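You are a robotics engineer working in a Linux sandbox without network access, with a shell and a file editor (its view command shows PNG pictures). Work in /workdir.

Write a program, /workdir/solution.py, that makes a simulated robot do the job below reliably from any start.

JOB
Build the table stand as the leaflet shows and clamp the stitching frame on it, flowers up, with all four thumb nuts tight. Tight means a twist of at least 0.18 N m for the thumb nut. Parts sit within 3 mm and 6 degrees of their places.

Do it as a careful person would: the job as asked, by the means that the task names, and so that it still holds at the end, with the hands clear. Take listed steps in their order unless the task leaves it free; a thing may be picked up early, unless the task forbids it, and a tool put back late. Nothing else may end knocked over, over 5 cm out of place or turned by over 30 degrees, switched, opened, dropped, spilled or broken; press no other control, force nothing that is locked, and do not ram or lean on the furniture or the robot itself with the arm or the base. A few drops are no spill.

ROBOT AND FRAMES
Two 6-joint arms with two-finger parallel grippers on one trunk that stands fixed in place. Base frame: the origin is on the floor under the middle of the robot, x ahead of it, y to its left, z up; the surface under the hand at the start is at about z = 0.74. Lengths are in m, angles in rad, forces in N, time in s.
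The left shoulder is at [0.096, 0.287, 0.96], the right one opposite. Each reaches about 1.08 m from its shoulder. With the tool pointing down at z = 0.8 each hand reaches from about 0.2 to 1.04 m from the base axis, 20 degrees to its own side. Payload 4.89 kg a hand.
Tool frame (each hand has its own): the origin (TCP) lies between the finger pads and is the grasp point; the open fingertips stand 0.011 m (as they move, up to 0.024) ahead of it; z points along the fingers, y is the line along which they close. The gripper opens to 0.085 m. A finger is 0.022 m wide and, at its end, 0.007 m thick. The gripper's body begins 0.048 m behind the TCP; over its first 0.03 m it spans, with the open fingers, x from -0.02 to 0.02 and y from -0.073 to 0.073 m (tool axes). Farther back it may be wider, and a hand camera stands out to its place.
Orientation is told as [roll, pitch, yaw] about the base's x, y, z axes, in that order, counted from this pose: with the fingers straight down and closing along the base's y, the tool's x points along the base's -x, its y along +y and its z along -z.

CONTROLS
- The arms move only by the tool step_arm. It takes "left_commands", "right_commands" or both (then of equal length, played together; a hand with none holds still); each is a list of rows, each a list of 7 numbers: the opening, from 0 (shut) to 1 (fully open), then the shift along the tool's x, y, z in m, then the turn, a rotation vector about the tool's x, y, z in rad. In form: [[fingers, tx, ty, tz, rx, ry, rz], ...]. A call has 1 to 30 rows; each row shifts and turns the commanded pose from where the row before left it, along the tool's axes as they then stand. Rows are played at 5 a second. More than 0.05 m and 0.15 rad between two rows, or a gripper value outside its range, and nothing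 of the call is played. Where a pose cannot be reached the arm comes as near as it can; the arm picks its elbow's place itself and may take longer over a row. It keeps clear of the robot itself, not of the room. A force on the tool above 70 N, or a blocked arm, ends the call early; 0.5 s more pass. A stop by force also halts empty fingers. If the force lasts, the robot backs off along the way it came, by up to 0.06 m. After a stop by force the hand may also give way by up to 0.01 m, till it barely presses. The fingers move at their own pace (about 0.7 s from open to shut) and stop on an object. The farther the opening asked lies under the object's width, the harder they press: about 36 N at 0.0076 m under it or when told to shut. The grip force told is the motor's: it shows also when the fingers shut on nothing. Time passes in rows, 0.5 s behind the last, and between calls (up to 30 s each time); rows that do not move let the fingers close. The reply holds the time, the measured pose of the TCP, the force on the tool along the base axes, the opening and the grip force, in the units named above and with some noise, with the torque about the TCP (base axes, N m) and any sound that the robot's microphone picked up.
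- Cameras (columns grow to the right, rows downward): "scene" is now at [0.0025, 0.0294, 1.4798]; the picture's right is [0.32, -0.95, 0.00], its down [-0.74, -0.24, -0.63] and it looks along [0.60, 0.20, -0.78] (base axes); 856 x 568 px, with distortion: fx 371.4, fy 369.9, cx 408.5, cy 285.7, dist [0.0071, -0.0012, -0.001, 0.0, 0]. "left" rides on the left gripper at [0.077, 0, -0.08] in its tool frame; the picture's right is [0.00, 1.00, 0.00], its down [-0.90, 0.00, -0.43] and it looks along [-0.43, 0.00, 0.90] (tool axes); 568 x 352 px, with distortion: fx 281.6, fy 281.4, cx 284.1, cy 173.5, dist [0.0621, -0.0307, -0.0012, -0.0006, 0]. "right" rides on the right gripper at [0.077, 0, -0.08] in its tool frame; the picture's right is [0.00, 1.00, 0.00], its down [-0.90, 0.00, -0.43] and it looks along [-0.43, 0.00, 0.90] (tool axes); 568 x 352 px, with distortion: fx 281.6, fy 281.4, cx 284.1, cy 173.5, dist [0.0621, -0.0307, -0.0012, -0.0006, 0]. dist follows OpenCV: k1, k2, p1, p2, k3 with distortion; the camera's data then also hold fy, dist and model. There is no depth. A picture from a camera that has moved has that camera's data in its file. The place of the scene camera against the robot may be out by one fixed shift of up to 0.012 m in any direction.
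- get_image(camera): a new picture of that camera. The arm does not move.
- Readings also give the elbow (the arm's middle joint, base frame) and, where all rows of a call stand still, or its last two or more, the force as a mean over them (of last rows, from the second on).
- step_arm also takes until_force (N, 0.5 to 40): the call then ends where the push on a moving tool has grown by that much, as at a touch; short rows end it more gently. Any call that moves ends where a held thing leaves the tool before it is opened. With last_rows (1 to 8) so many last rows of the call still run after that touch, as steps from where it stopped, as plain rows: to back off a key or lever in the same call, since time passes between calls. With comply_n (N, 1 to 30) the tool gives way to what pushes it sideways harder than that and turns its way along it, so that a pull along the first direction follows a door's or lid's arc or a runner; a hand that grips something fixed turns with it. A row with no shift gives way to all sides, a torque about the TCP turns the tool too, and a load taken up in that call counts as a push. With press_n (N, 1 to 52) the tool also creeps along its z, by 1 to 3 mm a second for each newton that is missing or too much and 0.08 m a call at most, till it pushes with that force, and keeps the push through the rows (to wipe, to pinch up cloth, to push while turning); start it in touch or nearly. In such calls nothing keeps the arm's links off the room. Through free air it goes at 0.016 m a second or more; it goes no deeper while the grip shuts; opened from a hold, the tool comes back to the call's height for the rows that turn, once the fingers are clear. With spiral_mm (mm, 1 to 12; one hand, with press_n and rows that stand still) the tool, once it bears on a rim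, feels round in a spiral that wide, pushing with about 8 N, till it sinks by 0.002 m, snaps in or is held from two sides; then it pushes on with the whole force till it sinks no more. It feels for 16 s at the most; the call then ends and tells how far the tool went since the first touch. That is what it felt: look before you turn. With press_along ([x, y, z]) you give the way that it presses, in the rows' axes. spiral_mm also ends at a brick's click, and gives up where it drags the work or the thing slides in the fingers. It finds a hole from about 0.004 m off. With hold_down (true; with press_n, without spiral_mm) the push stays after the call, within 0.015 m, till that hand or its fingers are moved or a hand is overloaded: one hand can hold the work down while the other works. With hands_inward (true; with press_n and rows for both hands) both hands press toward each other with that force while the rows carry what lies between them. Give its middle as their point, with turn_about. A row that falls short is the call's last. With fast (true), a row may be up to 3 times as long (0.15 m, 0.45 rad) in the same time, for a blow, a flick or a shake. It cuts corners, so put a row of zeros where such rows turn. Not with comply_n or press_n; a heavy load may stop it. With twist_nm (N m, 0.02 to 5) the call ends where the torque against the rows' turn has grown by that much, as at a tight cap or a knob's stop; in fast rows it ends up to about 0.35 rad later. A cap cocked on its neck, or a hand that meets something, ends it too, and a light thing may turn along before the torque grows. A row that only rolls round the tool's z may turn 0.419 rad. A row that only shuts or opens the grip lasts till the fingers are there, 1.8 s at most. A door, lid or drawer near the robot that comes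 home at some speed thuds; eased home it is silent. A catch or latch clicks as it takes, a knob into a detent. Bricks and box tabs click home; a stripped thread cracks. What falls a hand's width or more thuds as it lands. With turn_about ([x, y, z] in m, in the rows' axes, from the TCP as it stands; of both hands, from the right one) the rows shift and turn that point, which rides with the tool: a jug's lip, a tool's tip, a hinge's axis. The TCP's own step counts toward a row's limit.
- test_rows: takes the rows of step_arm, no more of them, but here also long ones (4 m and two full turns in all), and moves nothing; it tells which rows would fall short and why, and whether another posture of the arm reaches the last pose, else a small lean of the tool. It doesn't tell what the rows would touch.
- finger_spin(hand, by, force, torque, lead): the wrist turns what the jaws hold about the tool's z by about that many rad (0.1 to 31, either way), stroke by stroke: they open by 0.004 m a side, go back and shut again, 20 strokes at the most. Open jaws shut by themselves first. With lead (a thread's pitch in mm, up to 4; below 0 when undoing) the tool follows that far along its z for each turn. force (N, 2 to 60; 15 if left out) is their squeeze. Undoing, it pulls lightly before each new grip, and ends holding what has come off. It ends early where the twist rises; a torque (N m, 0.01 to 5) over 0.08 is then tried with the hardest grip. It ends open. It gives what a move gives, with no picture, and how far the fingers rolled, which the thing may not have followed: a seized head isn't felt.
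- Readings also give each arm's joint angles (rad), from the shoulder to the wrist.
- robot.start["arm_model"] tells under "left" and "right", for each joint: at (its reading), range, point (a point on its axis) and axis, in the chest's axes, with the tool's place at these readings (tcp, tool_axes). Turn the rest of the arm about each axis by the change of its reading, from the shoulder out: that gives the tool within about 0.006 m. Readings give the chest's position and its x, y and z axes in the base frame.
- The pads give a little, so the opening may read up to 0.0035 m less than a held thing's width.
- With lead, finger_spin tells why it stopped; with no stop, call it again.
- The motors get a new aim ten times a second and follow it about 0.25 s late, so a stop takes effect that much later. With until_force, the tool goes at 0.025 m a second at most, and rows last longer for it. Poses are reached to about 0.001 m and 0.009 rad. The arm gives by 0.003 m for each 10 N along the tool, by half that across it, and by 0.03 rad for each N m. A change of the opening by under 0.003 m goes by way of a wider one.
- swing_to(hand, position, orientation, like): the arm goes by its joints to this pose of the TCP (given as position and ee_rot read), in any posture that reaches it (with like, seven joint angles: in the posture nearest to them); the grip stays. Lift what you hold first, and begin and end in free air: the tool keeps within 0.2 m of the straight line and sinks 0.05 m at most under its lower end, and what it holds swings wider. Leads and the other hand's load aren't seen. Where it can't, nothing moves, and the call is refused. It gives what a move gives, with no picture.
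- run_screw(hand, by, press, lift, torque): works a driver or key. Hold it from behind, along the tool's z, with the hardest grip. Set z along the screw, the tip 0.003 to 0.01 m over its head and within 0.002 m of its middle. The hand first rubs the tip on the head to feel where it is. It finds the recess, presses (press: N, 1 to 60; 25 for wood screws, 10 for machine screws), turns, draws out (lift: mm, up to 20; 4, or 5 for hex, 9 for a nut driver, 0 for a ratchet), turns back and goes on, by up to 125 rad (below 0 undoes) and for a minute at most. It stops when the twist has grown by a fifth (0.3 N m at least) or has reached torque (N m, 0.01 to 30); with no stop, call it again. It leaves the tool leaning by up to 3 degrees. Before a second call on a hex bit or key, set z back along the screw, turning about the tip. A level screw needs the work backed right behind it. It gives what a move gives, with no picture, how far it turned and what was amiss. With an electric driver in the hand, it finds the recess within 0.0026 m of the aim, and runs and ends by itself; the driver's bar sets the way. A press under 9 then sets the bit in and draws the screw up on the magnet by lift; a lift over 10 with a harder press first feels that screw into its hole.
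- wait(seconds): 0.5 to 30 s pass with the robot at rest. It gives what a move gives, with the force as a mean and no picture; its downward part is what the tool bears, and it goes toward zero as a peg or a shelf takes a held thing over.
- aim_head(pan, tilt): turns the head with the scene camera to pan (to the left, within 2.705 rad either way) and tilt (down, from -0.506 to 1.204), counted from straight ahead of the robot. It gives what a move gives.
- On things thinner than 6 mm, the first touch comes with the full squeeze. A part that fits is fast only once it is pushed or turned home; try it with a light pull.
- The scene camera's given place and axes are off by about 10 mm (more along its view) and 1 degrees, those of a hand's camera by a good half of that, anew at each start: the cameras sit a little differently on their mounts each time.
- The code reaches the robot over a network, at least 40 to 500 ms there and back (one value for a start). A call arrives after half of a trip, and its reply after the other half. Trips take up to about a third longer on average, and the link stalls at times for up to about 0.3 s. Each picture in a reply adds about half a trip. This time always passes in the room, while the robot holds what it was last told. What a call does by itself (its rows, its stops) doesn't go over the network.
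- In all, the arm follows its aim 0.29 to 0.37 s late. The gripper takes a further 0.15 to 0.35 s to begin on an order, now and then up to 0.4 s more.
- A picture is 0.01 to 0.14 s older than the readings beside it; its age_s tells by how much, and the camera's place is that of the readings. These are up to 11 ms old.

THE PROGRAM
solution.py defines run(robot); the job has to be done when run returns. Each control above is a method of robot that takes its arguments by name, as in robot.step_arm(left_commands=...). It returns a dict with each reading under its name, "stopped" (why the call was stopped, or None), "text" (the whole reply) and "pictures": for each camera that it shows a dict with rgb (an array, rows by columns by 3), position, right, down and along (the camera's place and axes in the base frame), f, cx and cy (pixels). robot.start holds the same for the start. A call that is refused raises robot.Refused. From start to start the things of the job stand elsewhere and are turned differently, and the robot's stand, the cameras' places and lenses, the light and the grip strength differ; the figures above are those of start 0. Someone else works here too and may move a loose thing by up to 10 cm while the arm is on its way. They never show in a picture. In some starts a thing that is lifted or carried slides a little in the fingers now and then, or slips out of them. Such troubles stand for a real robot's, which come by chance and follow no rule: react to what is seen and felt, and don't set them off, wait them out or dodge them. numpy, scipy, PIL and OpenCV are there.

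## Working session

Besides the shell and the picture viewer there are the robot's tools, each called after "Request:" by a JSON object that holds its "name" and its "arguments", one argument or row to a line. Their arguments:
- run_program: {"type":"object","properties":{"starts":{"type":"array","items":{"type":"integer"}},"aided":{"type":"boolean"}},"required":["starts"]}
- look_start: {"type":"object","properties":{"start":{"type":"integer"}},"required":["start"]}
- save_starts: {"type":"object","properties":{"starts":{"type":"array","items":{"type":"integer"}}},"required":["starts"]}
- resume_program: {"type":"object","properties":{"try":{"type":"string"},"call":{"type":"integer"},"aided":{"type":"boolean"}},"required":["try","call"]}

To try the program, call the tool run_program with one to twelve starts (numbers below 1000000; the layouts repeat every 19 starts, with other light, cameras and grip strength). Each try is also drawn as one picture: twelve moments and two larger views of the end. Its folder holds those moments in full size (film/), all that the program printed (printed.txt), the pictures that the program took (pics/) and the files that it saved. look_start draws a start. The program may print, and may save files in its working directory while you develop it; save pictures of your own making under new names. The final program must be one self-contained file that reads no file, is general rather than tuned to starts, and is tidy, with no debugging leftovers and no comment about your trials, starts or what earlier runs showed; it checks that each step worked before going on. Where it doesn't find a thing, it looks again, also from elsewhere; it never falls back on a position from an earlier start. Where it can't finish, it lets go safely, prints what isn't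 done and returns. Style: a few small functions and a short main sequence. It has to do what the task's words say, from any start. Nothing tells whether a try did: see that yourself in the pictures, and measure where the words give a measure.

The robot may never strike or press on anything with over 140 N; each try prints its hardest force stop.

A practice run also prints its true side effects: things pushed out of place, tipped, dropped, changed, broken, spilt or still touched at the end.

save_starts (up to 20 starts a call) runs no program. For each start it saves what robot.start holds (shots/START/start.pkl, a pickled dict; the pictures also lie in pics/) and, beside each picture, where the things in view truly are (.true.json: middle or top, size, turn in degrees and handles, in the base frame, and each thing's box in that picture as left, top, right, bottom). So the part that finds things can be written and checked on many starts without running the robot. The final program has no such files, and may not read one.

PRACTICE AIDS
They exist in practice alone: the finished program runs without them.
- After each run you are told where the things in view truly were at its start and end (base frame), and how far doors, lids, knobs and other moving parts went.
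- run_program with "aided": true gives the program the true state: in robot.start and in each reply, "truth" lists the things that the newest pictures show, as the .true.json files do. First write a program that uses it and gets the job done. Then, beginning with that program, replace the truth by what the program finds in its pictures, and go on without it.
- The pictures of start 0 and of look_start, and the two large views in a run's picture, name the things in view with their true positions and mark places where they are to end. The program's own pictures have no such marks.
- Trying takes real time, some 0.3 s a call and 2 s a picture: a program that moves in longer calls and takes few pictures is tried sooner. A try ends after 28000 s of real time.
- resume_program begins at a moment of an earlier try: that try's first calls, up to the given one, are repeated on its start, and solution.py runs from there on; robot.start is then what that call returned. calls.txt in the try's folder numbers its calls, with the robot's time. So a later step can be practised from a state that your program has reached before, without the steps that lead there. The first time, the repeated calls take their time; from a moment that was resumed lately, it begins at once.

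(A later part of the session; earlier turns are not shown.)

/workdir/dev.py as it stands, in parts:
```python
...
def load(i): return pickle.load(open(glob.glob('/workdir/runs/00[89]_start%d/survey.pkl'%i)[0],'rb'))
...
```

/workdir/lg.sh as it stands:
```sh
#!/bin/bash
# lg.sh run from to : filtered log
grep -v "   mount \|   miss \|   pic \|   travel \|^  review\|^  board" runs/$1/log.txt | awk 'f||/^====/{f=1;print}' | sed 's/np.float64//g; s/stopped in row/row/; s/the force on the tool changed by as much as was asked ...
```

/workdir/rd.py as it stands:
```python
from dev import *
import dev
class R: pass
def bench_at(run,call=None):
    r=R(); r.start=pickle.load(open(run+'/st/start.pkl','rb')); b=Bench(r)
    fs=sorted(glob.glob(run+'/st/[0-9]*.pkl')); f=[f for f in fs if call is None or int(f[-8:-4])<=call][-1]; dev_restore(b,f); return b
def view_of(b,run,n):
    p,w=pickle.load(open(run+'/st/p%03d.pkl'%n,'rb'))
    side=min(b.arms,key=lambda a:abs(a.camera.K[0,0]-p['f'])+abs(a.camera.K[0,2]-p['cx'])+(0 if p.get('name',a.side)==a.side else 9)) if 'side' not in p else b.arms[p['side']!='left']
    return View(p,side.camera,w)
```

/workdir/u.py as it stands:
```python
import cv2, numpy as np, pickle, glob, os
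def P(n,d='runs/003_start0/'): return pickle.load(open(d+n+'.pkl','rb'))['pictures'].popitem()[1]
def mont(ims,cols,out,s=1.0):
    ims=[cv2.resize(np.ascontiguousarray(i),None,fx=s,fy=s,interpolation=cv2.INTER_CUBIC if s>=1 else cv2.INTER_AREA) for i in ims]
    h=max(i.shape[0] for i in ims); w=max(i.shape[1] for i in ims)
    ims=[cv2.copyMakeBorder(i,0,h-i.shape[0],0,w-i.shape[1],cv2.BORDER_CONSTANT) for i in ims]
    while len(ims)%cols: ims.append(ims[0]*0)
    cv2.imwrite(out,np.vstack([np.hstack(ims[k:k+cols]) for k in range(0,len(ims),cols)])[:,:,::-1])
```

```bash
cd /workdir
grep -m1 "twist at the wrist" runs/012_start0/log.txt | cut -c1-700; for s in 5 8 13 3 7; do echo == $s; grep "SETBACK" runs/012_start$s/log.txt | cut -c1-120; done; echo; ./lg.sh 012_start13 1 60 200 | grep -v "^===="
```

```text
    spin [ 1.86 -0.35  2.5 ] [-0.3 -0.2  1.1] [-0.01 -0.02  0.02] 0.0386 631.4 the twist at the wrist rose to the torque asked for ['fingers rolled: 2.269', 'strokes: 3', 'stopped: the twist at the wrist rose to the torque asked for']
== 5
SETBACK the stand is not where it was 550.0
SETBACK the stand is not where it was 578.3
SETBACK the nut did not take 921.1
SETBACK no thumb nut can be taken 1536.5
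SETBACK no thumb nut can be taken 1602.6
SETBACK no thumb nut can be taken 1686.3
SETBACK no thumb nut can be taken 1767.2
SETBACK no thumb nut can be taken 1805.1
SETBACK no thumb nut can be taken 1841.8
SETBACK no thumb nut can be taken 1915.6
== 8
SETBACK the right arm was stopped: stopped in row 5 (right hand): the held thing left the tool; the commanded pose is no
SETBACK the chart post does not go in 1527.8
SETBACK the card is not where it was 1615.0
SETBACK no card can be taken 1683.9
SETBACK the card is not where it was 1731.7
SETBACK no card can be taken 1797.0
SETBACK the card is not where it was 1843.4
SETBACK no card can be taken 1910.0
SETBACK the card is not where it was 1957.0
== 13
SETBACK the pincushion does not go in 309.9
SETBACK the pincushion does not go in 460.7
SETBACK the pincushion does not go in 610.8
SETBACK the pincushion is not seen in the hand 643.5
SETBACK the pincushion is not seen in the hand 682.0
SETBACK the pincushion is not seen in the hand 721.5
SETBACK the pincushion is not seen in the hand 755.7
== 3
SETBACK the thumb nut is not in the grip 1088.4
SETBACK the card is not where it was 1319.0
SETBACK no card can be taken 1385.8
SETBACK the card is not where it was 1470.4
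SETBACK no card can be taken 1559.0
SETBACK no card can be taken 1609.8
SETBACK no card can be taken 1658.8
SETBACK no card can be taken 1712.4
== 7
SETBACK the nut did not take 816.8
SETBACK no thumb nut can be taken 1424.1
SETBACK no thumb nut can be taken 1488.1
SETBACK no thumb nut can be taken 1571.1
SETBACK no thumb nut can be taken 1650.3
SETBACK no thumb nut can be taken 1734.2
SETBACK no thumb nut can be taken 1816.6
SETBACK no thumb nut can be taken 1857.4

dish [-40.0, -112.0, 16.0, 0.0, 0.0, 0.0] True 0.7 left [669.4, -48.4, 738.8, 0.0, 0.0, -106.1] [0.0, -19.5, 36.4, 180.0, 0.0, 0.0] 0.021 
  seen
     firm 0.81 [0.4, 0.4, 0.0, 0.0, 0.0, -0.2] free 0.73 [1.8, 1.0, -5.3, 0.9, 4.3, -0.6]
  gripped 2.7 of 3.0 miss [-1.29 -0.   -0.84] [-0.6  0.3  0.5] 138.5
  in hand
     firm 0.62 [-0.1, 0.3, -0.0, -0.0, 0.0, 0.1] free 0.62 [-0.3, 0.2, 0.5, -0.0, 0.6, 0.1]
  stand 0.81 74 [0.15, 0.16, 0.0, 0.0, 0.0, -0.16]
    peck 0 [-0.3, 0.07, 0.5, -0.0, -0.15, 0.18] F [ 0.8 -0.3  0.8] M [-0.03  0.   -0.02] 152.2
    lower [-0.1, 0.07, 0.3, -0.0, -0.15, 0.18] [-0.9  0.8  7.1] [-0.08  0.02 -0.03] 153.9
  placed 158.3
     firm 0.75 [-0.4, 0.2, 0.0, 0.0, 0.0, 0.0] free 0.73 [0.6, 1.1, 3.6, 4.3, -2.7, -0.8]
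pincushion [55.0, -112.0, 9.0, 0.0, 0.0, 0.0] True 1.35 right [977.2, -66.2, 738.8, 0.0, 0.0, -5.9] [-10.1, 0.0, 41.9, 166.9, -21.5, 32.5] 0.058 
  seen
     firm 0.87 [-1.3, 0.2, 0.0, 0.0, 0.0, -0.0] free 0.88 [-1.2, 0.3, -0.2, 0.6, -1.3, -0.0]
  gripped 39.7 of 40.0 miss [ 1.12  0.   -1.46] [-0.8  0.  -0.7] 181.8
  in hand
     firm 0.74 [-0.1, 0.3, -0.0, -0.0, -0.0, -0.0] free 0.76 [0.7, 0.3, -1.1, -0.0, -0.7, 0.0]
  stand 0.64 271 [-1.53, -0.34, 0.0, 0.0, 0.0, 0.15]
    peck 0 [-0.22, 1.37, 13.07, -0.11, 0.25, -0.32] F [-2.4 -2.6 12.9] M [-0.02  0.22  0.06] 198.4
    peck 1 [-0.92, 1.07, 12.97, -0.1, 0.31, -0.26] F [-2.9 -3.  15.8] M [-0.01  0.28  0.08] 202.3
    peck 2 [0.38, 0.17, 12.77, 0.22, -0.08, 0.12] F [ 0.3 -1.1 13.3] M [0.03 0.1  0.03] 206.1
    peck 3 [0.18, 2.17, 12.97, 0.09, 0.19, 0.22] F [-2.3 -2.5 15.1] M [-0.02  0.24  0.05] 210.0
    peck 4 [-0.82, 1.77, 13.27, 0.25, 0.21, 0.14] F [-2.5 -0.3 15.8] M [0.05 0.28 0.06] 213.8
    peck 5 [1.08, 0.27, 12.77, 0.19, 0.17, 0.17] F [-2.6 -1.7 16.3] M [-0.01  0.22  0.08] 217.7
    peck 6 [-1.02, 1.77, 13.07, 0.09, 0.19, 0.22] F [-2.9 -3.1 16.5] M [-0.09  0.25  0.03] 221.4
    peck 7 [-0.32, 0.57, 13.07, -0.01, 0.22, 0.15] F [-2.6 -4.  15.8] M [-0.09  0.24  0.1 ] 225.3
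    peck 8 [1.18, 1.87, 12.87, 0.09, 0.19, 0.22] F [-3.3 -2.3 15.3] M [-0.05  0.22  0.09] 229.2
  in hand
     firm 0.73 [0.1, 0.1, 0.0, -0.0, -0.0, -0.0] free 0.79 [0.8, 0.2, -1.5, -0.0, -0.2, 0.0]
  stand 0.64 270 [-0.38, -0.16, 0.0, 0.0, 0.0, 0.04]
    peck 0 [1.02, 0.96, 14.75, 0.13, 0.3, 0.05] F [-0.5 -1.5 18. ] M [0.1  0.28 0.01] 237.4
    peck 1 [0.42, 0.56, 14.45, 0.33, 0.24, 0.07] F [ 0.  -1.9 16.2] M [0.07 0.23 0.06] 241.3
    peck 2 [0.02, -0.04, 14.25, 0.41, 0.34, 0.04] F [ 0.4 -2.  19.1] M [0.04 0.3  0.06] 245.1
    peck 3 [0.32, 0.06, 14.25, 0.05, 0.38, 0.1] F [-1.5 -4.3 19.7] M [0.   0.31 0.03] 248.9
    peck 4 [-1.08, 0.46, 14.55, 0.26, 0.56, 0.14] F [-2.5 -2.5 19.4] M [-0.01  0.35  0.05] 252.7
    peck 5 [1.32, -0.34, 14.25, 0.49, 0.62, 0.1] F [-2.9 -1.6 18.5] M [0.1  0.4  0.08] 256.6
    peck 6 [0.02, 0.96, 14.65, 0.1, 0.37, 0.07] F [-1.6 -5.6 18. ] M [-0.09  0.29  0.05] 260.5
    peck 7 [0.32, -0.64, 14.15, 0.36, 0.53, 0.09] F [-0.8 -1.1 17.7] M [0.06 0.34 0.  ] 264.3
    peck 8 [1.42, -0.74, 13.95, 0.01, 0.63, 0.15] F [-2.3 -5.4 19.6] M [-0.05  0.41  0.05] 268.0
  in hand
     firm 0.72 [0.9, 0.2, 0.0, -0.0, 0.0, 0.0] free 0.72 [1.3, 0.2, -2.0, -0.0, 1.1, 0.0]
  stand 0.63 265 [-0.31, 0.08, 0.0, 0.0, 0.0, -0.03]
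    peck 0 [2.08, -1.26, 13.82, 0.05, 0.32, 0.11] F [-0.1 -3.  12.3] M [-0.1   0.17  0.02] 276.2
    peck 1 [1.28, -0.16, 14.42, 0.28, 0.38, 0.13] F [-1.8 -3.  16.1] M [-0.07  0.21  0.  ] 279.9
    peck 2 [2.28, -2.86, 12.02, 0.07, 0.02, 0.07] F [ 1.9 -3.4  9.7] M [-0.12  0.01  0.04] 283.8
    peck 3 [2.08, -1.46, 13.42, -0.19, -0.14, 0.05] F [ 0.9 -5.4 11.2] M [-0.18  0.12  0.04] 287.6
    peck 4 [0.88, -0.86, 14.02, 0.12, 0.19, 0.07] F [-1.5 -2.  13.6] M [-0.07  0.23  0.06] 291.4
    peck 5 [2.38, -2.36, 12.22, -0.26, -0.0, 0.15] F [-1.1 -3.3  9.8] M [-0.15  0.15  0.02] 295.3
    peck 6 [1.58, 0.74, 14.62, 0.09, 0.08, 0.07] F [-1.2 -2.1 16. ] M [-0.03  0.18  0.06] 299.0
    peck 7 [2.18, -2.56, 12.32, -0.01, -0.26, -0.05] F [ 3.3 -2.9  9.5] M [-0.09  0.03  0.04] 302.8
    peck 8 [2.78, -1.26, 13.42, -0.18, 0.09, 0.07] F [-1.1 -4.2 12.7] M [-0.13  0.21  0.04] 306.6
SETBACK the pincushion does not go in 309.9
  in hand
     firm 0.74 [-0.0, 0.2, 0.0, -0.0, 0.0, 0.0] free 0.73 [0.5, 0.1, -2.0, -0.0, 1.0, 0.0]
  stand 0.64 265 [-1.1, 0.31, 0.0, 0.0, 0.0, 0.06]
    peck 0 [0.69, -0.16, 14.21, 0.16, 0.29, -0.06] F [-2.5 -4.9 14.1] M [-0.07  0.26  0.01] 348.7
    peck 1 [-0.11, 0.34, 14.51, 0.29, 0.37, -0.05] F [-2.2 -1.9 12.9] M [-0.01  0.26  0.  ] 352.6
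    peck 2 [0.79, -0.66, 14.01, 0.33, 0.13, -0.04] F [ 0.7 -3.7 14.7] M [-0.03  0.22  0.04] 356.4
```

```bash
cd /workdir && for s in 5 7; do echo == $s; ./lg.sh 012_start$s 1 900 150 | grep -v "^====\|^  in hand\|^  seen\|search" | awk '/^thumb nut/{f=1} f' | head -48; done
```

```text
== 5
thumb nut [115.0, 97.0, 148.0, 0.0, 0.0, 0.0] True 0.28 left [499.3, -114.4, 739.3, 0.0, 0.0, -20.3] [-0.0, -0.0, 29.0, 180.0, 0.0, -90.0] 0.043 
     firm 0.5 [0.0, -0.3, 0.0, 0.0, 0.0, -0.0] free 0.64 [0.1, 0.4, -3.3, -5.6, 4.1, -0.2]
     firm 0.69 [0.0, -0.7, 0.0, 0.0, 0.0, 0.0] free 0.75 [-0.2, 0.9, -3.5, 4.4, 3.6, 0.1]
  gripped 25.0 of 25.5 miss [-0.04 -0.    0.04] [-0.6 -0.2  0.2] 683.9
     firm 0.44 [-1.6, 0.0, -0.0, -0.0, -0.0, -0.0] free 0.52 [-0.4, 0.0, -1.7, -0.0, -0.6, 0.0]
  stand 0.82 87 [0.14, 0.12, 0.0, 0.0, 0.0, -0.04]
    on stud [1.15 0.13 4.73] [ 0.3 -1.9  1.3]
    spin [ 0.75 -0.27  2.13] [0.4 0.4 0.1] [-0.01 -0.03 -0.05] 0.0388 759.3 None ['fingers rolled: 18.326', 'strokes: 7']
    spin [-0.85 -0.17  0.73] [-0.2  0.3  1. ] [ 0.01  0.02 -0.01] 0.0388 822.5 None ['fingers rolled: 15.708', 'strokes: 6']
    spin [-0.95 -0.87  1.73] [-0.1  0.4 -0.3] [ 0.    0.02 -0.01] 0.0388 859.1 the twist at the wrist rose to the torque asked for ['fingers rolled: 4
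  placed 861.7
     firm 0.79 [0.1, -0.5, -0.0, 0.0, 0.0, 0.0] free 0.79 [0.4, -0.8, -1.5, 0.3, 0.8, 0.0]
thumb nut [-115.0, 97.0, 148.0, 0.0, 0.0, 0.0] True 0.28 left [437.7, -192.6, 739.3, 0.0, 0.0, 21.1] [0.0, -0.0, 29.0, 180.0, 0.0, -45.0] 0.043 
     firm 0.48 [-0.4, -0.7, 0.0, 0.0, 0.0, -0.0] free 0.47 [-4.2, 1.2, -1.4, 6.4, 13.9, 0.8]
  gripped 26.0 of 25.5 miss [ 0.46 -0.   -1.29] [0.7 1.2 3.1] 875.5
     firm 0.42 [-0.7, 0.1, 0.0, -0.0, -0.0, -0.0] free 0.51 [-3.0, 0.2, -0.6, -0.0, 7.4, -0.0]
  stand 0.81 100 [0.09, -0.12, 0.0, 0.0, 0.0, -0.05]
    on stud [0.75 0.06 7.83] [-1.2 -0.3  3.9]
    spin [-1.65  1.56 11.93] [-0.5  0.1  0.4] [ 0.   -0.02 -0.03] 0.0 921.1 the grip shut on nothing ['fingers rolled: 5.76', 'strokes: 3', 'stopped: 
SETBACK the nut did not take 921.1
thumb nut [-115.0, 97.0, 148.0, 0.0, 0.0, 0.0] True 0.28 left [427.8, -55.3, 739.3, 0.0, 0.0, -15.0] [-0.0, -0.0, 29.0, 180.0, 0.0, -90.0] 0.043 
     firm 0.58 [-0.0, 0.3, 0.0, 0.0, 0.0, -0.0] free 0.52 [1.3, 4.3, -0.7, 14.9, -5.2, -0.7]
  gripped 26.0 of 25.5 miss [-1.48 -0.   -0.99] [ 0.5 -0.4  0.3] 1015.8
     firm 0.56 [-0.2, 0.1, 0.0, -0.0, 0.0, 0.0] free 0.58 [-0.8, 0.1, 1.1, -0.0, -0.0, 0.0]
  stand 0.84 86 [0.15, -0.31, 0.0, 0.0, 0.0, 0.01]
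    on stud [ 0.71 -0.11  8.8 ] [-0.4 -1.2  9.4]
    spin [ 2.11 -1.81 10.7 ] [ 0.8  1.  -0.5] [-0.01  0.02 -0.02] 0.0388 1090.2 None ['fingers rolled: 18.326', 'strokes: 7']
    spin [ 2.31 -2.31 10.9 ] [-1.1  0.   0.2] [-0.02 -0.02 -0.02] 0.0388 1153.4 None ['fingers rolled: 15.708', 'strokes: 6']
    spin [ 1.81 -2.61 11.8 ] [-0.2  0.4  0.1] [ 0.01 -0.03  0.  ] 0.0388 1217.3 None ['fingers rolled: 15.708', 'strokes: 6']
    spin [-0.19 -3.91 13.3 ] [0.  0.8 0.6] [ 0.03  0.   -0.04] 0.039 1279.8 None ['fingers rolled: 15.708', 'strokes: 6']
    spin [-1.39 -4.21 15.8 ] [0.1 0.  0. ] [-0.02 -0.02  0.  ] 0.039 1342.2 None ['fingers rolled: 15.708', 'strokes: 6']
  placed 1344.9
     firm 0.28 [0.3, -0.4, -0.0, 0.0, 0.0, -0.0] free 0.65 [1.8, -4.8, 2.4, -0.5, 4.0, -0.0]
thumb nut [115.0, -97.0, 148.0, 0.0, 0.0, 0.0] True 0.28 left [389.7, -184.6, 739.3, 0.0, 0.0, -8.8] [-0.0, -0.0, 29.0, 180.0, 0.0, -90.0] 0.043 
     firm 0.6 [-0.6, 0.2, 0.0, 0.0, 0.0, -0.0] free 0.62 [-0.9, 2.1, -3.2, -0.4, 4.9, -0.0]
  gripped 25.7 of 25.5 miss [-0.76 -0.   -0.69] [ 0.3 -0.6 -0.5] 1360.9
     firm 0.43 [-0.1, 0.1, 0.0, -0.0, 0.0, 0.0] free 0.42 [-1.6, 0.1, -1.3, -0.0, 7.3, -0.0]
  stand 0.71 423 [-0.03, 0.14, 0.0, 0.0, 0.0, -0.02]
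    on stud [-0.18 -0.57  5.9 ] [0.4 0.  2.3]
    spin [-0.68 -0.67  3.1 ] [ 0.7 -1.   0.1] [ 0.02 -0.01 -0.01] 0.0384 1436.2 None ['fingers rolled: 18.5', 'strokes: 7']
    spin [-1.18 -0.47  2.  ] [0.  0.1 0.2] [ 0.01  0.03 -0.02] 0.0384 1499.1 None ['fingers rolled: 15.708', 'strokes: 6']
    spin [-1.38 -0.17  2.  ] [ 0.1 -1.   0. ] [-0.01  0.02  0.01] 0.0388 1533.7 the twist at the wrist rose to the torque asked for ['fingers rolled: 
  placed 1536.5
     firm 0.69 [0.4, -0.2, 0.0, 0.0, 0.0, 0.0] free 0.69 [0.0, -0.1, 1.1, -0.7, 0.3, -0.0]
SETBACK no thumb nut can be taken 1536.5
SETBACK no thumb nut can be taken 1602.6
SETBACK no thumb nut can be taken 1686.3
SETBACK no thumb nut can be taken 1767.2
== 7
thumb nut [115.0, -97.0, 148.0, 0.0, 0.0, 0.0] True 0.27 left [443.8, -111.1, 739.4, 0.0, 0.0, -18.0] [-0.0, -0.0, 29.0, 180.0, 0.0, -90.0] 0.043 
     firm 0.51 [0.2, -0.8, 0.0, 0.0, 0.0, 0.0] free 0.6 [0.1, -0.1, -2.6, -6.4, 3.3, -0.2]
  gripped 26.2 of 25.5 miss [-1.33 -0.   -0.11] [ 0.6 -0.6 -0.6] 496.8
     firm 0.4 [-0.4, 0.1, 0.0, -0.0, 0.0, 0.0] free 0.46 [-1.2, 0.2, -1.2, -0.0, 6.8, 0.0]
  stand 0.83 169 [-0.87, 0.21, 0.0, 0.0, 0.0, 0.02]
    on stud [0.32 0.11 6.1 ] [ 0.4 -1.6  2.7]
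    spin [-0.18 -0.29  2.8 ] [-0.5 -0.8 -0.7] [0.03 0.   0.  ] 0.0389 572.8 None ['fingers rolled: 18.326', 'strokes: 7']
    spin [-0.68 -0.19  0.5 ] [-0.2 -1.4 -0.4] [-0.02 -0.03 -0.01] 0.0395 635.5 None ['fingers rolled: 15.708', 'strokes: 6']
    spin [-1.18  0.21  0.8 ] [-0.6  0.7  0.7] [0.   0.02 0.03] 0.0395 661.4 the twist at the wrist rose to the torque asked for ['fingers rolled: 2.37
  placed 664.1
     firm 0.53 [0.8, -0.2, 0.0, 0.0, 0.0, 0.0] free 0.61 [0.9, -1.2, -3.0, 1.9, 1.2, 0.0]
thumb nut [115.0, 97.0, 148.0, 0.0, 0.0, 0.0] True 0.27 left [409.7, -12.8, 739.4, 0.0, 0.0, -5.1] [-0.0, -0.0, 29.0, 180.0, 0.0, -90.0] 0.043 
     firm 0.46 [0.5, -0.5, 0.0, 0.0, 0.0, 0.0] free 0.43 [1.1, 4.6, -1.3, 18.4, -2.8, -0.5]
  gripped 25.9 of 25.5 miss [ 0.48 -0.    0.49] [0.4 0.7 0.3] 679.6
     firm 0.4 [-0.0, 0.1, 0.0, -0.0, -0.0, -0.0] free 0.49 [-0.4, 0.1, -1.9, -0.0, 6.7, 0.0]
  stand 0.71 93 [0.33, -0.12, 0.0, 0.0, 0.0, -0.01]
    on stud [0.42 0.31 8.58] [-1.6 -0.5  8.1]
    spin [-3.58  0.11 10.68] [ 0.3 -0.4 -0.3] [-0.01  0.   -0.02] 0.0388 753.9 None ['fingers rolled: 18.326', 'strokes: 7']
    spin [-5.88 -1.49 15.98] [-0.4 -0.5 -0.3] [ 0.    0.02 -0.02] 0.0002 816.8 the grip shut on nothing ['fingers rolled: 10.734', 'strokes: 5', 'stop
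SETBACK the nut did not take 816.8
thumb nut [115.0, 97.0, 148.0, 0.0, 0.0, 0.0] True 0.27 left [386.0, -80.4, 739.4, 0.0, 0.0, 13.7] [-0.0, -0.0, 29.0, 180.0, 0.0, -90.0] 0.043 
     firm 0.53 [-0.5, -0.7, 0.0, 0.0, 0.0, 0.0] free 0.45 [-1.1, 4.0, -1.1, 16.6, 2.1, 0.3]
  gripped 25.5 of 25.5 miss [-0.05 -0.    0.39] [ 0.5 -0.1 -0.1] 910.3
     firm 0.49 [0.1, 0.1, -0.0, -0.0, -0.0, -0.0] free 0.58 [-0.5, 0.2, -1.7, -0.0, 6.3, 0.0]
  stand 0.68 92 [-0.2, 0.12, 0.0, 0.0, 0.0, -0.07]
    on stud [ 0.68  0.11 11.4 ] [-0.3  1.8 11.1]
    spin [-0.42 -0.39 12.5 ] [ 0.6 -0.7  0.6] [ 0.04 -0.02 -0.02] 0.0386 985.7 None ['fingers rolled: 18.326', 'strokes: 7']
    spin [ 0.28  0.51 14.4 ] [-0.3 -0.3 -0.9] [-0.01  0.01 -0.01] 0.0386 1049.0 None ['fingers rolled: 15.708', 'strokes: 6']
    spin [-0.62  1.51 16.7 ] [-0.3  0.4  0.3] [-0.02 -0.03  0.03] 0.039 1111.3 None ['fingers rolled: 15.708', 'strokes: 6']
    spin [-1.12  1.61 19.1 ] [-0.4  0.6  0.1] [-0.03 -0.01 -0.01] 0.039 1174.0 None ['fingers rolled: 15.708', 'strokes: 6']
    spin [-1.92  2.51 21.  ] [ 0.  -0.3  0.9] [ 0.01 -0.02  0.03] 0.039 1237.6 None ['fingers rolled: 15.708', 'strokes: 6']
  placed 1240.1
     firm 0.21 [-1.2, 1.8, 0.0, 0.0, 0.0, 0.0] free 0.33 [-0.4, -0.1, -0.1, 1.1, -3.2, -0.0]
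thumb nut [-115.0, -97.0, 148.0, 0.0, 0.0, 0.0] True 0.3 left [407.4, 113.0, 739.4, 0.0, 0.0, -11.2] [-0.0, -0.0, 29.0, 180.0, 0.0, -90.0] 0.043 
     firm 0.52 [0.3, -0.3, 0.0, 0.0, 0.0, -0.0] free 0.3 [1.1, 3.8, -2.9, 5.2, -1.7, -0.1]
  gripped 26.1 of 25.5 miss [ 0.9  -0.   -0.41] [-0.3 -0.8 -0.5] 1257.1
     firm 0.47 [0.2, 0.2, -0.0, -0.0, -0.0, -0.0] free 0.47 [-1.1, 0.2, -1.2, -0.0, 6.4, -0.0]
  stand 0.83 285 [0.03, 0.47, 0.0, 0.0, 0.0, -0.04]
    on stud [0.37 0.25 6.  ] [ 0.1 -0.8 -0.2]
    spin [ 0.27 -0.35  3.5 ] [ 0.5 -0.7 -0.8] [ 0.01 -0.01  0.01] 0.0393 1332.5 None ['fingers rolled: 18.5', 'strokes: 7']
    spin [1.27 0.35 1.8 ] [-0.5  0.3  0.8] [0. 0. 0.] 0.0393 1395.2 None ['fingers rolled: 15.708', 'strokes: 6']
    spin [ 0.77 -0.55  1.9 ] [ 0.1 -0.8  0.8] [-0.01  0.    0.01] 0.0393 1421.5 the twist at the wrist rose to the torque asked for ['fingers rolled: 
  placed 1424.1
     firm 0.57 [-0.3, -0.4, 0.0, 0.0, 0.0, 0.0] free 0.73 [0.0, -2.2, -5.5, 4.8, 1.9, 0.1]
SETBACK no thumb nut can be taken 1424.1
SETBACK no thumb nut can be taken 1488.1
SETBACK no thumb nut can be taken 1571.1
SETBACK no thumb nut can be taken 1650.3
```

```bash
cd /workdir && for s in 8 3; do echo == $s; ./lg.sh 012_start$s 1 900 150 | grep -v "^====\|^  in hand\|^  seen" | awk '/^chart post/{f=1} f' | head -56; done
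```

```text
== 8
chart post [0.0, 122.0, 7.0, 0.0, 0.0, 0.0] True 0.34 right [732.1, -135.9, 743.4, 0.0, 0.0, -90.4] [-0.0, 0.0, 166.5, 180.0, 0.0, 180.0] 0.032 
     firm 0.85 [-0.5, -0.6, 0.0, 0.0, 0.0, 0.4] free 0.86 [-0.6, -2.6, -0.3, -1.3, 0.1, 0.4]
  gripped 13.9 of 14.0 miss [-1.3   0.   -1.52] [ 0.4 -0.3 -0.2] 1388.2
   stopped row 5 (right hand): the held thing left the tool; the commanded pose is now the measured  [-0.1 -0.3  1.1] [732.0, -137.6, 941.1, 180.0, -0
SETBACK the right arm was stopped: row 5 (right hand): the held thing left the tool; the commanded pose is now the measured one 1390.3
  search chart post 11 [(0.51, [732.0, -136.0, 738.0, 0.0, 0.0, -91.0])]
  search post rack 11 []
chart post [0.0, 122.0, 7.0, 0.0, 0.0, 0.0] True 0.33 right [731.5, -136.0, 738.4, 0.0, 0.0, -91.3] [-0.0, 0.0, 166.5, 180.0, 0.0, 180.0] 0.032 
     firm 0.84 [-0.7, -1.5, 0.0, 0.0, 0.0, 0.9] free 0.85 [-1.1, -5.8, 2.1, -2.9, 0.3, 0.9]
  gripped 16.1 of 14.0 miss [ 0.19  0.   -0.72] [-0.1  0.   0.5] 1449.5
     firm 0.73 [-0.9, 0.5, -0.0, -0.0, 0.0, 0.0] free 0.8 [0.7, 0.3, -5.4, 0.0, -0.9, -0.0]
  stand 0.64 82 [-0.1, -0.04, 0.0, 0.0, 0.0, 0.4]
    peck 0 [0.74, -0.58, 9.9, -0.11, 0.15, 0.25] F [1.4 0.  0.6] M [-0.03 -0.01  0.01] 1461.9
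   stopped row 4 (right hand): UF  [0.  1.1 0.8] [670.5, 109.7, 922.4, 180.0, -0.1, -91.9] 0.0161
    lower [1.04, -0.38, 9.8, -0.11, 0.03, 0.25] [0.  1.1 0.8] [-0.03 -0.02  0.02] 1463.4
   stopped row 6 (right hand): UF  [ 0.7 -0.6  1.5] [668.9, 111.5, 922.1, -179.4, 0.6, -92.3] 0.0161
    lower [-0.56, 1.42, 9.5, 0.61, -0.63, -0.16] [ 0.7 -0.6  1.5] [0.01 0.03 0.  ] 1465.3
     firm 0.69 [-0.3, -0.1, -0.0, 0.0, -0.0, 0.0] free 0.77 [-0.1, -0.3, -3.9, 0.0, -0.6, 0.0]
  stand 0.65 82 [0.12, 0.12, 0.0, 0.0, 0.0, 0.1]
    peck 0 [0.68, 0.03, 13.52, -0.06, -0.1, 0.26] F [-1.4 -0.1  5.7] M [-0.06  0.07 -0.03] 1471.5
    peck 1 [0.68, 0.03, 13.42, -0.06, -0.1, 0.26] F [-0.7  0.   5.8] M [-0.09  0.09  0.  ] 1474.6
    peck 2 [-0.22, -0.77, 13.32, -0.06, -0.1, 0.26] F [-0.8 -0.7  4.1] M [-0.07  0.07 -0.01] 1477.8
    peck 3 [0.78, 0.13, 13.42, 0.06, -0.1, 0.26] F [-0.8 -0.9  5.4] M [-0.11  0.03 -0.02] 1481.1
    peck 4 [-1.42, -0.97, 13.42, -0.06, -0.1, 0.26] F [-1.6  0.5  5.3] M [-0.06  0.07  0.  ] 1484.4
    peck 5 [1.38, -1.17, 13.52, 0.06, -0.1, 0.26] F [-1.1  0.   3.7] M [-0.06  0.03 -0.05] 1487.7
    peck 6 [-0.42, 0.63, 13.22, -0.01, -0.38, 0.26] F [-0.6 -0.9  4.5] M [-0.04 -0.06  0.01] 1490.9
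    peck 7 [-0.92, -2.57, 13.32, 0.06, -0.1, 0.2] F [-1.1  0.7  4.6] M [ 0.    0.01 -0.02] 1494.1
    peck 8 [1.38, -0.67, 13.42, 0.17, -0.1, 0.2] F [-1.   0.3  2.3] M [ 0.    0.09 -0.04] 1497.4
   stopped row 4 (right hand): UF  [0.3 0.1 1.3] [671.3, 109.2, 921.9, -179.8, -0.5, -91.8] 0.0161
    lower [0.65, -1.36, 13.22, 0.17, -0.22, 0.2] [0.3 0.1 1.3] [ 0.06 -0.06  0.  ] 1498.8
   stopped row 6 (right hand): UF  [1.7 0.  0.4] [670.9, 111.3, 921.7, -179.9, -0.4, -92.3] 0.0161
    lower [0.25, 0.74, 13.02, 0.23, -0.11, -0.31] [1.7 0.  0.4] [ 0.05 -0.02  0.  ] 1500.7
     firm 0.71 [0.5, -0.2, 0.0, 0.0, -0.0, 0.0] free 0.71 [0.6, -0.3, -2.6, 0.0, 3.0, -0.1]
  stand 0.61 78 [0.01, 0.03, 0.0, 0.0, 0.0, 0.03]
    peck 0 [-0.36, 0.22, 12.83, 0.16, -0.4, 0.21] F [-0.2  0.   5.8] M [-0.04  0.04 -0.03] 1506.6
    peck 1 [0.14, 1.02, 13.03, -0.17, -0.1, 0.15] F [-1.3  1.5  6.3] M [0.13 0.01 0.02] 1509.8
    peck 2 [0.24, -0.08, 12.83, -0.46, 0.02, 0.14] F [-0.5  0.2  5.1] M [-0.03  0.09 -0.06] 1513.1
    peck 3 [0.84, 0.32, 12.83, -0.45, 0.13, 0.14] F [-1.1  0.   4.4] M [-0.05  0.08 -0.03] 1516.3
    peck 4 [-0.66, -0.18, 12.83, -0.45, 0.13, 0.14] F [-1.  -0.2  4.9] M [-0.06  0.09 -0.03] 1519.5
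    peck 5 [1.24, -1.38, 12.93, -0.39, 0.13, 0.14] F [0.1 1.1 3.5] M [ 0.    0.05 -0.05] 1522.7
   stopped row 4 (right hand): UF  [0.6 0.1 0.8] [671.0, 109.7, 921.7, -180.0, -0.9, -91.8] 0.0161
    lower [0.89, -0.38, 13.03, -0.28, 0.01, 0.14] [0.6 0.1 0.8] [ 0.07 -0.01  0.02] 1524.2
   stopped row 6 (right hand): UF  [0.2 0.  1. ] [670.2, 111.1, 920.9, -179.6, -0.4, -91.8] 0.0161
    lower [0.09, 1.02, 12.23, 0.22, -0.4, 0.15] [0.2 0.  1. ] [0.01 0.02 0.01] 1526.1
SETBACK the chart post does not go in 1527.8
  search post rack 11 [(0.62, [732.0, -199.0, 738.0, 0.0, 0.0, -89.0])]
     firm 0.7 [-0.3, 0.0, -0.0, 0.0, -0.0, 0.0] free 0.77 [0.2, 0.0, 0.9, -0.0, 3.6, -0.1]
  stand 0.62 79 [-0.38, 0.24, 0.0, 0.0, 0.0, -0.03]
    peck 0 [-0.2, 0.05, 17.13, -0.05, 0.12, -0.21] F [-1.1 -0.4 12.9] M [-0.16  0.11  0.  ] 1569.6
    peck 1 [0.1, 0.45, 17.23, 0.06, 0.11, -0.21] F [ 0.   0.1 14.2] M [-0.09  0.14 -0.04] 1572.8
    peck 2 [0.2, -0.25, 17.03, 0.0, 0.0, -0.15] F [-0.7  0.6 12.8] M [-0.1   0.12  0.  ] 1576.1
    peck 3 [-0.1, 0.85, 17.13, 0.06, 0.11, -0.21] F [-0.8 -0.8 13.9] M [-0.1   0.16 -0.01] 1579.3
    peck 4 [-0.9, -0.05, 17.13, 0.06, -0.11, -0.15] F [ 0.2 -1.3 13. ] M [-0.07  0.08 -0.02] 1582.6
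    peck 5 [0.9, -0.95, 17.23, 0.01, 0.12, -0.21] F [-0.3  0.3 11. ] M [-0.03  0.12  0.02] 1585.8
    peck 6 [-0.2, 1.25, 17.53, 0.06, 0.11, -0.21] F [-0.7 -0.4 11.4] M [-0.03  0.11 -0.04] 1589.0
    peck 7 [-0.6, -1.35, 17.13, 0.01, 0.12, -0.15] F [-1.5 -0.1 13.5] M [-0.09  0.16 -0.04] 1592.3
== 3
chart post [0.0, 122.0, 7.0, 0.0, 0.0, 0.0] True 0.54 left [808.8, 53.3, 744.5, 0.0, 0.0, -88.2] [-31.0, -0.0, 164.7, 180.0, -12.0, 0.0] 0.032 
     firm 0.88 [0.3, 1.3, 0.0, 0.0, 0.0, 0.1] free 0.89 [0.7, 3.4, -0.8, 1.8, -0.3, 0.1]
  gripped 14.2 of 14.0 miss [ 1.78 -0.   -2.98] [-0.1 -0.6  0. ] 1302.0
     firm 0.84 [0.4, 0.4, -0.0, -0.0, -0.0, -0.1] free 0.84 [0.2, 0.4, 0.0, -0.0, 0.4, -0.1]
  stand 0.84 82 [1.15, 0.09, 0.0, 0.0, 0.0, -0.06]
    peck 0 [-0.49, 2.13, 10.07, -0.1, -0.18, -0.21] F [ 0.7  0.2 -0.5] M [-0.01 -0.06 -0.01] 1310.8
    lower [-0.09, 0.83, 0.37, 0.08, 0.03, -0.25] [0.4 1.3 2.9] [ 0.15 -0.08 -0.01] 1312.7
  placed 1315.8
     firm 0.86 [-0.2, 1.2, 0.0, 0.0, 0.0, -0.2] free 0.86 [-0.1, 0.3, 1.1, -0.6, -0.1, -0.2]
card [0.0, 122.0, 152.0, 0.0, 0.0, 0.0] True 1.37 left [813.1, -81.7, 747.5, 0.0, 0.0, -88.2] [-22.8, -0.0, 63.2, 180.0, -25.0, 0.0] 0.019 
     firm 0.19 [-1.6, -2.5, 0.0, 1.6, -2.5, -1.7] free 0.19 [-1.6, -1.1, -2.0, -1.2, -3.2, -1.0]
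SETBACK the card is not where it was 1319.0
  search post rack 11 []
  search post rack 11 []
SETBACK no card can be taken 1385.8
  search post rack 11 []
  search post rack 2 [(0.68, [811.0, -15.0, 740.0, 0.0, 0.0, -88.0])]
card [0.0, 122.0, 152.0, 0.0, 0.0, 0.0] True 1.37 left [813.1, -82.1, 747.5, 0.0, 0.0, -88.2] [-22.8, -0.0, 63.2, 180.0, -25.0, 0.0] 0.019 
     firm 0.19 [-1.4, -1.5, 0.0, 0.9, -3.2, -1.4] free 0.2 [-1.4, -0.4, -1.5, -1.3, -3.4, -0.9]
SETBACK the card is not where it was 1470.4
  search card 11 []
  search card 11 []
SETBACK no card can be taken 1559.0
  search card 2 [(0.67, [313.0, 309.0, 868.0, 90.0, 0.0, -124.0])]
SETBACK no card can be taken 1609.8
  search card 11 [(0.62, [264.0, 312.0, 868.0, 90.0, 0.0, 53.0])]
SETBACK no card can be taken 1658.8
  search card 2 [(0.62, [321.0, 242.0, 868.0, 90.0, 0.0, -131.0])]
SETBACK no card can be taken 1712.4
  search card 11 [(0.58, [266.0, 243.0, 868.0, 90.0, 0.0, 46.0])]
```

```bash
cd /workdir && cat dev.py t8.py t9.py; grep -n "pic \|^thumb\|SETBACK\|placed" runs/012_start5/log.txt | awk -F: '$1>0' | sed -n '/thumb nut/,$p' | head -60 | cut -c1-60 | tr '\n' ';'
```

```text
import glob,pickle,json,time,sys,os
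for f in sorted(glob.glob('/workdir/src/[a-%s]_*.py'%os.environ.get('UPTO','z'))): exec(compile(open(f).read(),f,'exec'))
from u import mont
np.set_printoptions(precision=2,suppress=True,linewidth=200)
def load(i): return pickle.load(open(glob.glob('/workdir/runs/00[89]_start%d/survey.pkl'%i)[0],'rb'))
def truth(i):
    out={}
    for f in glob.glob('/workdir/shots/%d/pics/*.true.json'%i):
        for t in json.load(open(f))['things']: out[t['name'],tuple(t['centre'])]=t
    return list(out.values())
def draw(v,things,others=()):
    im=cv2.resize(np.clip(v.image,0,255).astype('uint8'),None,fx=2,fy=2,interpolation=cv2.INTER_CUBIC)
    for t in things:
        X=carry(t.T,t.shape.points[v.shown(t,[o for o in others if o is not t])])
        for p in v.project(X)*2+.5: cv2.circle(im,(int(round(p[0])),int(round(p[1]))),1,(255,0,255),-1)
    return im
def crop(v,t,others=(),size=280,pad=12):
    im=draw(v,[t],others); uv=v.project(carry(t.T,t.shape.corners))*2; c=(uv.min(0)+uv.max(0))/2; r=min(np.ptp(uv,axis=0).max()/2+pad*2,600)
    return cv2.warpAffine(im,np.array([[size/2/r,0,size/2-c[0]*size/2/r],[0,size/2/r,size/2-c[1]*size/2/r]]),(size,size),flags=cv2.INTER_LINEAR)
from rd import *
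def zoom(v,t,size=440,pad=10):
    uv=v.project(t.skin); c=(uv.min(0)+uv.max(0))/2; r=np.ptp(uv,axis=0).max()/2+pad; k=size/2/r
    im=cv2.warpAffine(np.clip(v.image,0,255).astype('uint8'),np.array([[k,0,size/2-c[0]*k],[0,k,size/2-c[1]*k]]),(size,size),flags=cv2.INTER_CUBIC)
    for p in (v.project(carry(t.T,t.shape.points[v.shown(t,[])]))-c)*k+size/2: cv2.circle(im,(int(round(p[0])),int(round(p[1]))),1,(0,255,255),-1)
    return im
if __name__=='__main__':
  ims=[]
  for s,n,kind,call,hold in ((0,24,'pincushion',56,None),(0,25,'pincushion',56,(0,0,41.1,180,0,-90)),(8,25,'pincushion',57,(0,0,41.1,180,0,-30)),(0,21,'dish',42,None),(0,22,'dish',42,(0,0,33.4,180,0,0)),(13,27,'leg',71,None),(13,28,'leg',71,(0,0,107.1,180,0,0)),(13,32,'leg',71,(0,0,107.1,180,0,0)),(13,37,'leg',120,None)):
    run='runs/011_start%d'%s; b=bench_at(run,call); v=view_of(b,run,n)
    if hold: t=Thing(kind,v.tool@pose(np.array(hold[:3])/1e3,Rotation.from_euler('xyz',hold[3:],degrees=True).as_rotvec()))
    else: t=min((t for t in b.known() if t.kind==kind),key=lambda t:norm(t.middle-v.tool[:3,3]))
    fit(t,[v],(.003,.003,0,0,0,.02),(),(8,6,4,3,2,2)); print(kind,likeness(t,[v])); ims.append(zoom(v,t))
  mont(ims,3,'v/s.png',1)
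from t8 import *
import collections
def offs(v,t,acc,others=()):
    i=v.shown(t,list(others)); P,A,o,s=v.match(t,i,4); sh=t.shape
    out=unit(sh.faces[i].sum(1))@t.T[:3,:3].T; eye=t.own(v.T[:3,3])
    facing=(np.einsum('nk,nfk->nf',eye-sh.points[i],sh.faces[i])>0).sum(1)
    mmo=o/norm(A,axis=1)*1e3*np.sign((A*out).sum(1)+1e-9)
    for p,tg,f,m,w,n in zip(sh.points[i],sh.tangents[i],facing,mmo,s,out):
        if w<.3: continue
        near=(v.T[:3,3]-carry(t.T,p[None])[0])@(n*(1,1,0))
        key=('V' if abs(tg[2])>.5 else 'z%.0f'%(p[2]*1e3), 'r%.0f'%(np.round(abs(p[:2]).max()*1e3/4)*4) if t.kind!='pincushion' else '', 'sil' if f==1 else 'int', 'near' if near>.02 else 'far' if near<-.02 else 'side')
        acc[key].append(m)
def show(acc): print('; '.join('%s %.2f(%d)'%(' '.join(k),np.median(a),len(a)) for k,a in sorted(acc.items()) if len(a)>5))
if __name__=='__main__':
  for kind,cases in (('pincushion',((0,24,56,None),(8,24,57,None),(13,24,56,None))),('pincushion',((0,25,56,(0,0,41.2,180,0,-90)),(8,25,57,(0,0,41.8,180,0,-30)))),('dish',((0,21,42,None),(8,21,42,None),(13,21,42,None))),('dish',((0,22,42,(0,0,32.6,180,0,0)),(8,22,42,(0,0,33.3,180,0,0)))),('leg',((13,27,71,None),(13,31,93,None),(13,34,106,None))),('leg',((13,32,71,(0,0,107.,180,0,0)),(13,35,71,(0,0,105.5,180,0,0))))):
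    acc=collections.defaultdict(list)
    for s,n,call,hold in cases:
        run='runs/011_start%d'%s; b=bench_at(run,call); v=view_of(b,run,n)
        if hold: t=Thing(kind,v.tool@pose(np.array(hold[:3])/1e3,Rotation.from_euler('xyz',hold[3:],degrees=True).as_rotvec()))
        else: t=min((t for t in b.known() if t.kind==kind),key=lambda t:norm(t.middle-v.tool[:3,3]))
        fit(t,[v],(.003,.003,0,0,0,.02),(),(8,6,4,3,2,2)); offs(v,t,acc)
    print(kind,'in hand' if hold else 'lying'); show(acc)
563:thumb nut [115.0, 97.0, 148.0, 0.0, 0.0, 0.0] True 0.28 ;569:      pic 74 call 320;574:      pic 75 call 322;583:      pic 76 call 327;593:  placed 861.7;595:      pic 77 call 335;598:thumb nut [-115.0, 97.0, 148.0, 0.0, 0.0, 0.0] True 0.28;602:      pic 78 call 337;611:      pic 79 call 343;618:SETBACK the nut did not take 921.1;623:      pic 80 call 351;627:      pic 81 call 353;631:      pic 82 call 355;635:      pic 83 call 357;643:      pic 84 call 360;647:      pic 85 call 362;651:      pic 86 call 364;655:      pic 87 call 366;659:      pic 88 call 368;663:      pic 89 call 370;669:      pic 90 call 373;673:      pic 91 call 375;677:      pic 92 call 377;681:      pic 93 call 379;685:      pic 94 call 381;689:      pic 95 call 383;700:thumb nut [-115.0, 97.0, 148.0, 0.0, 0.0, 0.0] True 0.28;704:      pic 96 call 385;713:      pic 97 call 390;725:  placed 1344.9;727:      pic 98 call 400;730:thumb nut [115.0, -97.0, 148.0, 0.0, 0.0, 0.0] True 0.28;734:      pic 99 call 403;743:      pic 100 call 408;753:  placed 1536.5;755:      pic 101 call 416;758:SETBACK no thumb nut can be taken 1536.5;763:      pic 102 call 421;767:      pic 103 call 423;771:      pic 104 call 425;775:      pic 105 call 427;785:      pic 106 call 430;789:      pic 107 call 432;793:      pic 108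 call 434;797:      pic 109 call 436;801:      pic 110 call 438;805:      pic 111 call 440;811:      pic 112 call 443;815:      pic 113 call 445;819:      pic 114 call 447;823:      pic 115 call 449;827:      pic 116 call 451;831:      pic 117 call 453;840:SETBACK no thumb nut can be taken 1602.6;845:      pic 118 call 458;849:      pic 119 call 460;853:      pic 120 call 462;857:      pic 121 call 464;865:      pic 122 call 467;869:      pic 123 call 469;
```

View /workdir/runs/012_start5/film.png

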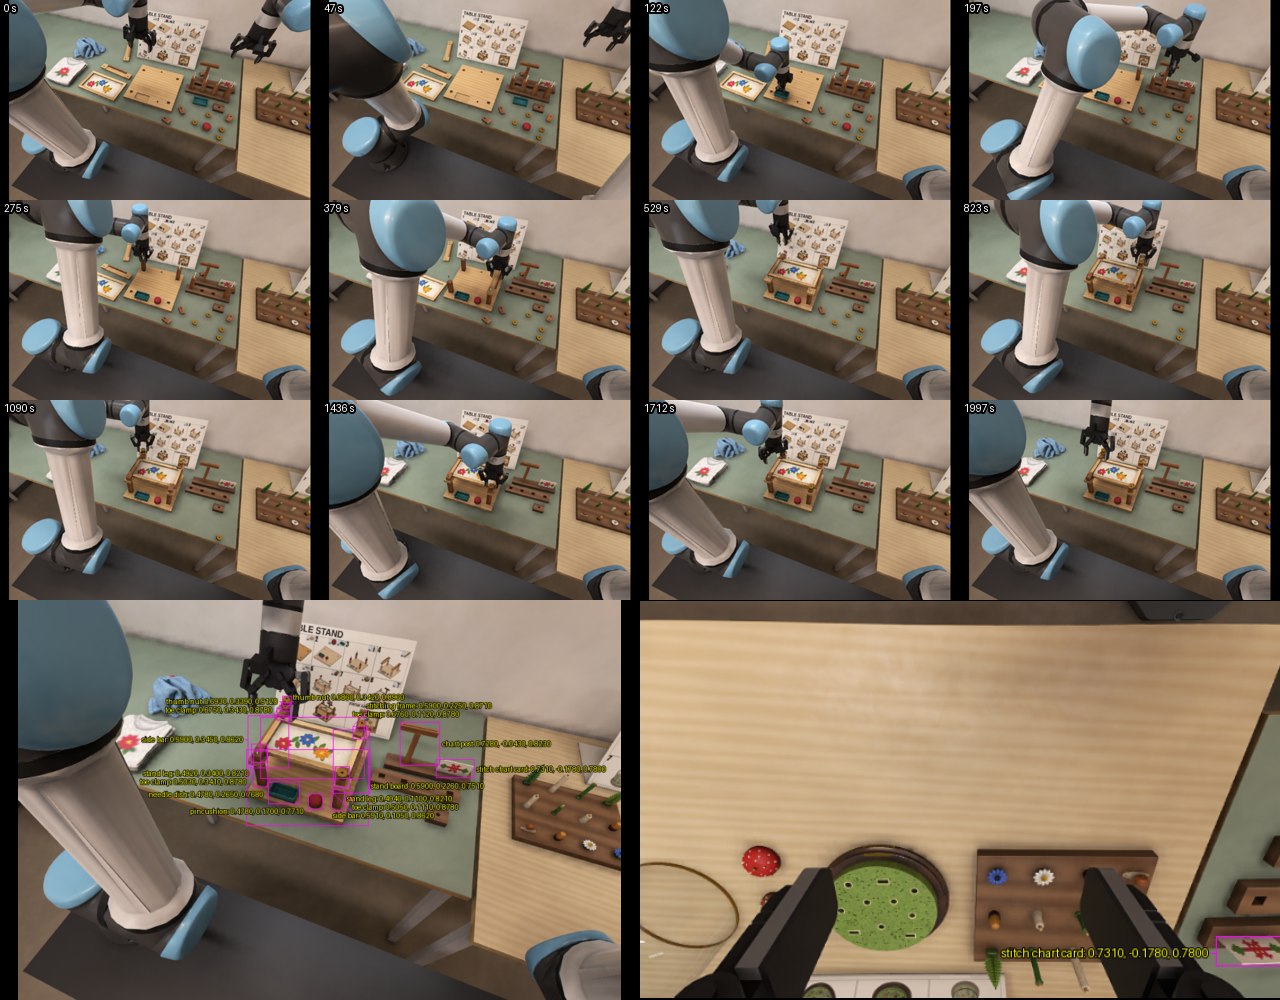

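```bash
cd /workdir && cat u.py && cat > sh.py <<'E'
# sh.py out cols run:n[:cx,cy,r] ... raw crops
import sys,pickle,cv2,numpy as np
from u import mont
ims=[]
for a in sys.argv[3:]:
    f=a.split(':'); p,w=pickle.load(open('runs/%s/st/p%03d.pkl'%(f[0],int(f[1])),'rb')); im=p['rgb']
    if len(f)>2:
        cx,cy,r=map(int,f[2].split(',')); k=200/r
        im=cv2.warpAffine(im,np.array([[k,0,200-cx*k],[0,k,200-cy*k]]),(400,400),flags=cv2.INTER_CUBIC)
    im=np.ascontiguousarray(im); cv2.putText(im,f[0][4:]+':'+f[1],(3,14),0,.5,(255,255,0),1); ims.append(im)
mont(ims,int(sys.argv[2]),'v/%s.png'%sys.argv[1],1)
E
python sh.py s 3 012_start5:74:284,160,50 012_start5:76:284,225,75 012_start5:77:284,160,60 012_start5:78:284,160,50 012_start5:79:284,225,75 012_start5:97:284,225,75 012_start5:98:284,160,60 012_start5:100:284,225,75 012_start5:101:284,160,60
```

```text
import cv2, numpy as np, pickle, glob, os
def P(n,d='runs/003_start0/'): return pickle.load(open(d+n+'.pkl','rb'))['pictures'].popitem()[1]
def mont(ims,cols,out,s=1.0):
    ims=[cv2.resize(np.ascontiguousarray(i),None,fx=s,fy=s,interpolation=cv2.INTER_CUBIC if s>=1 else cv2.INTER_AREA) for i in ims]
    h=max(i.shape[0] for i in ims); w=max(i.shape[1] for i in ims)
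    ims=[cv2.copyMakeBorder(i,0,h-i.shape[0],0,w-i.shape[1],cv2.BORDER_CONSTANT) for i in ims]
    while len(ims)%cols: ims.append(ims[0]*0)
    cv2.imwrite(out,np.vstack([np.hstack(ims[k:k+cols]) for k in range(0,len(ims),cols)])[:,:,::-1])
```

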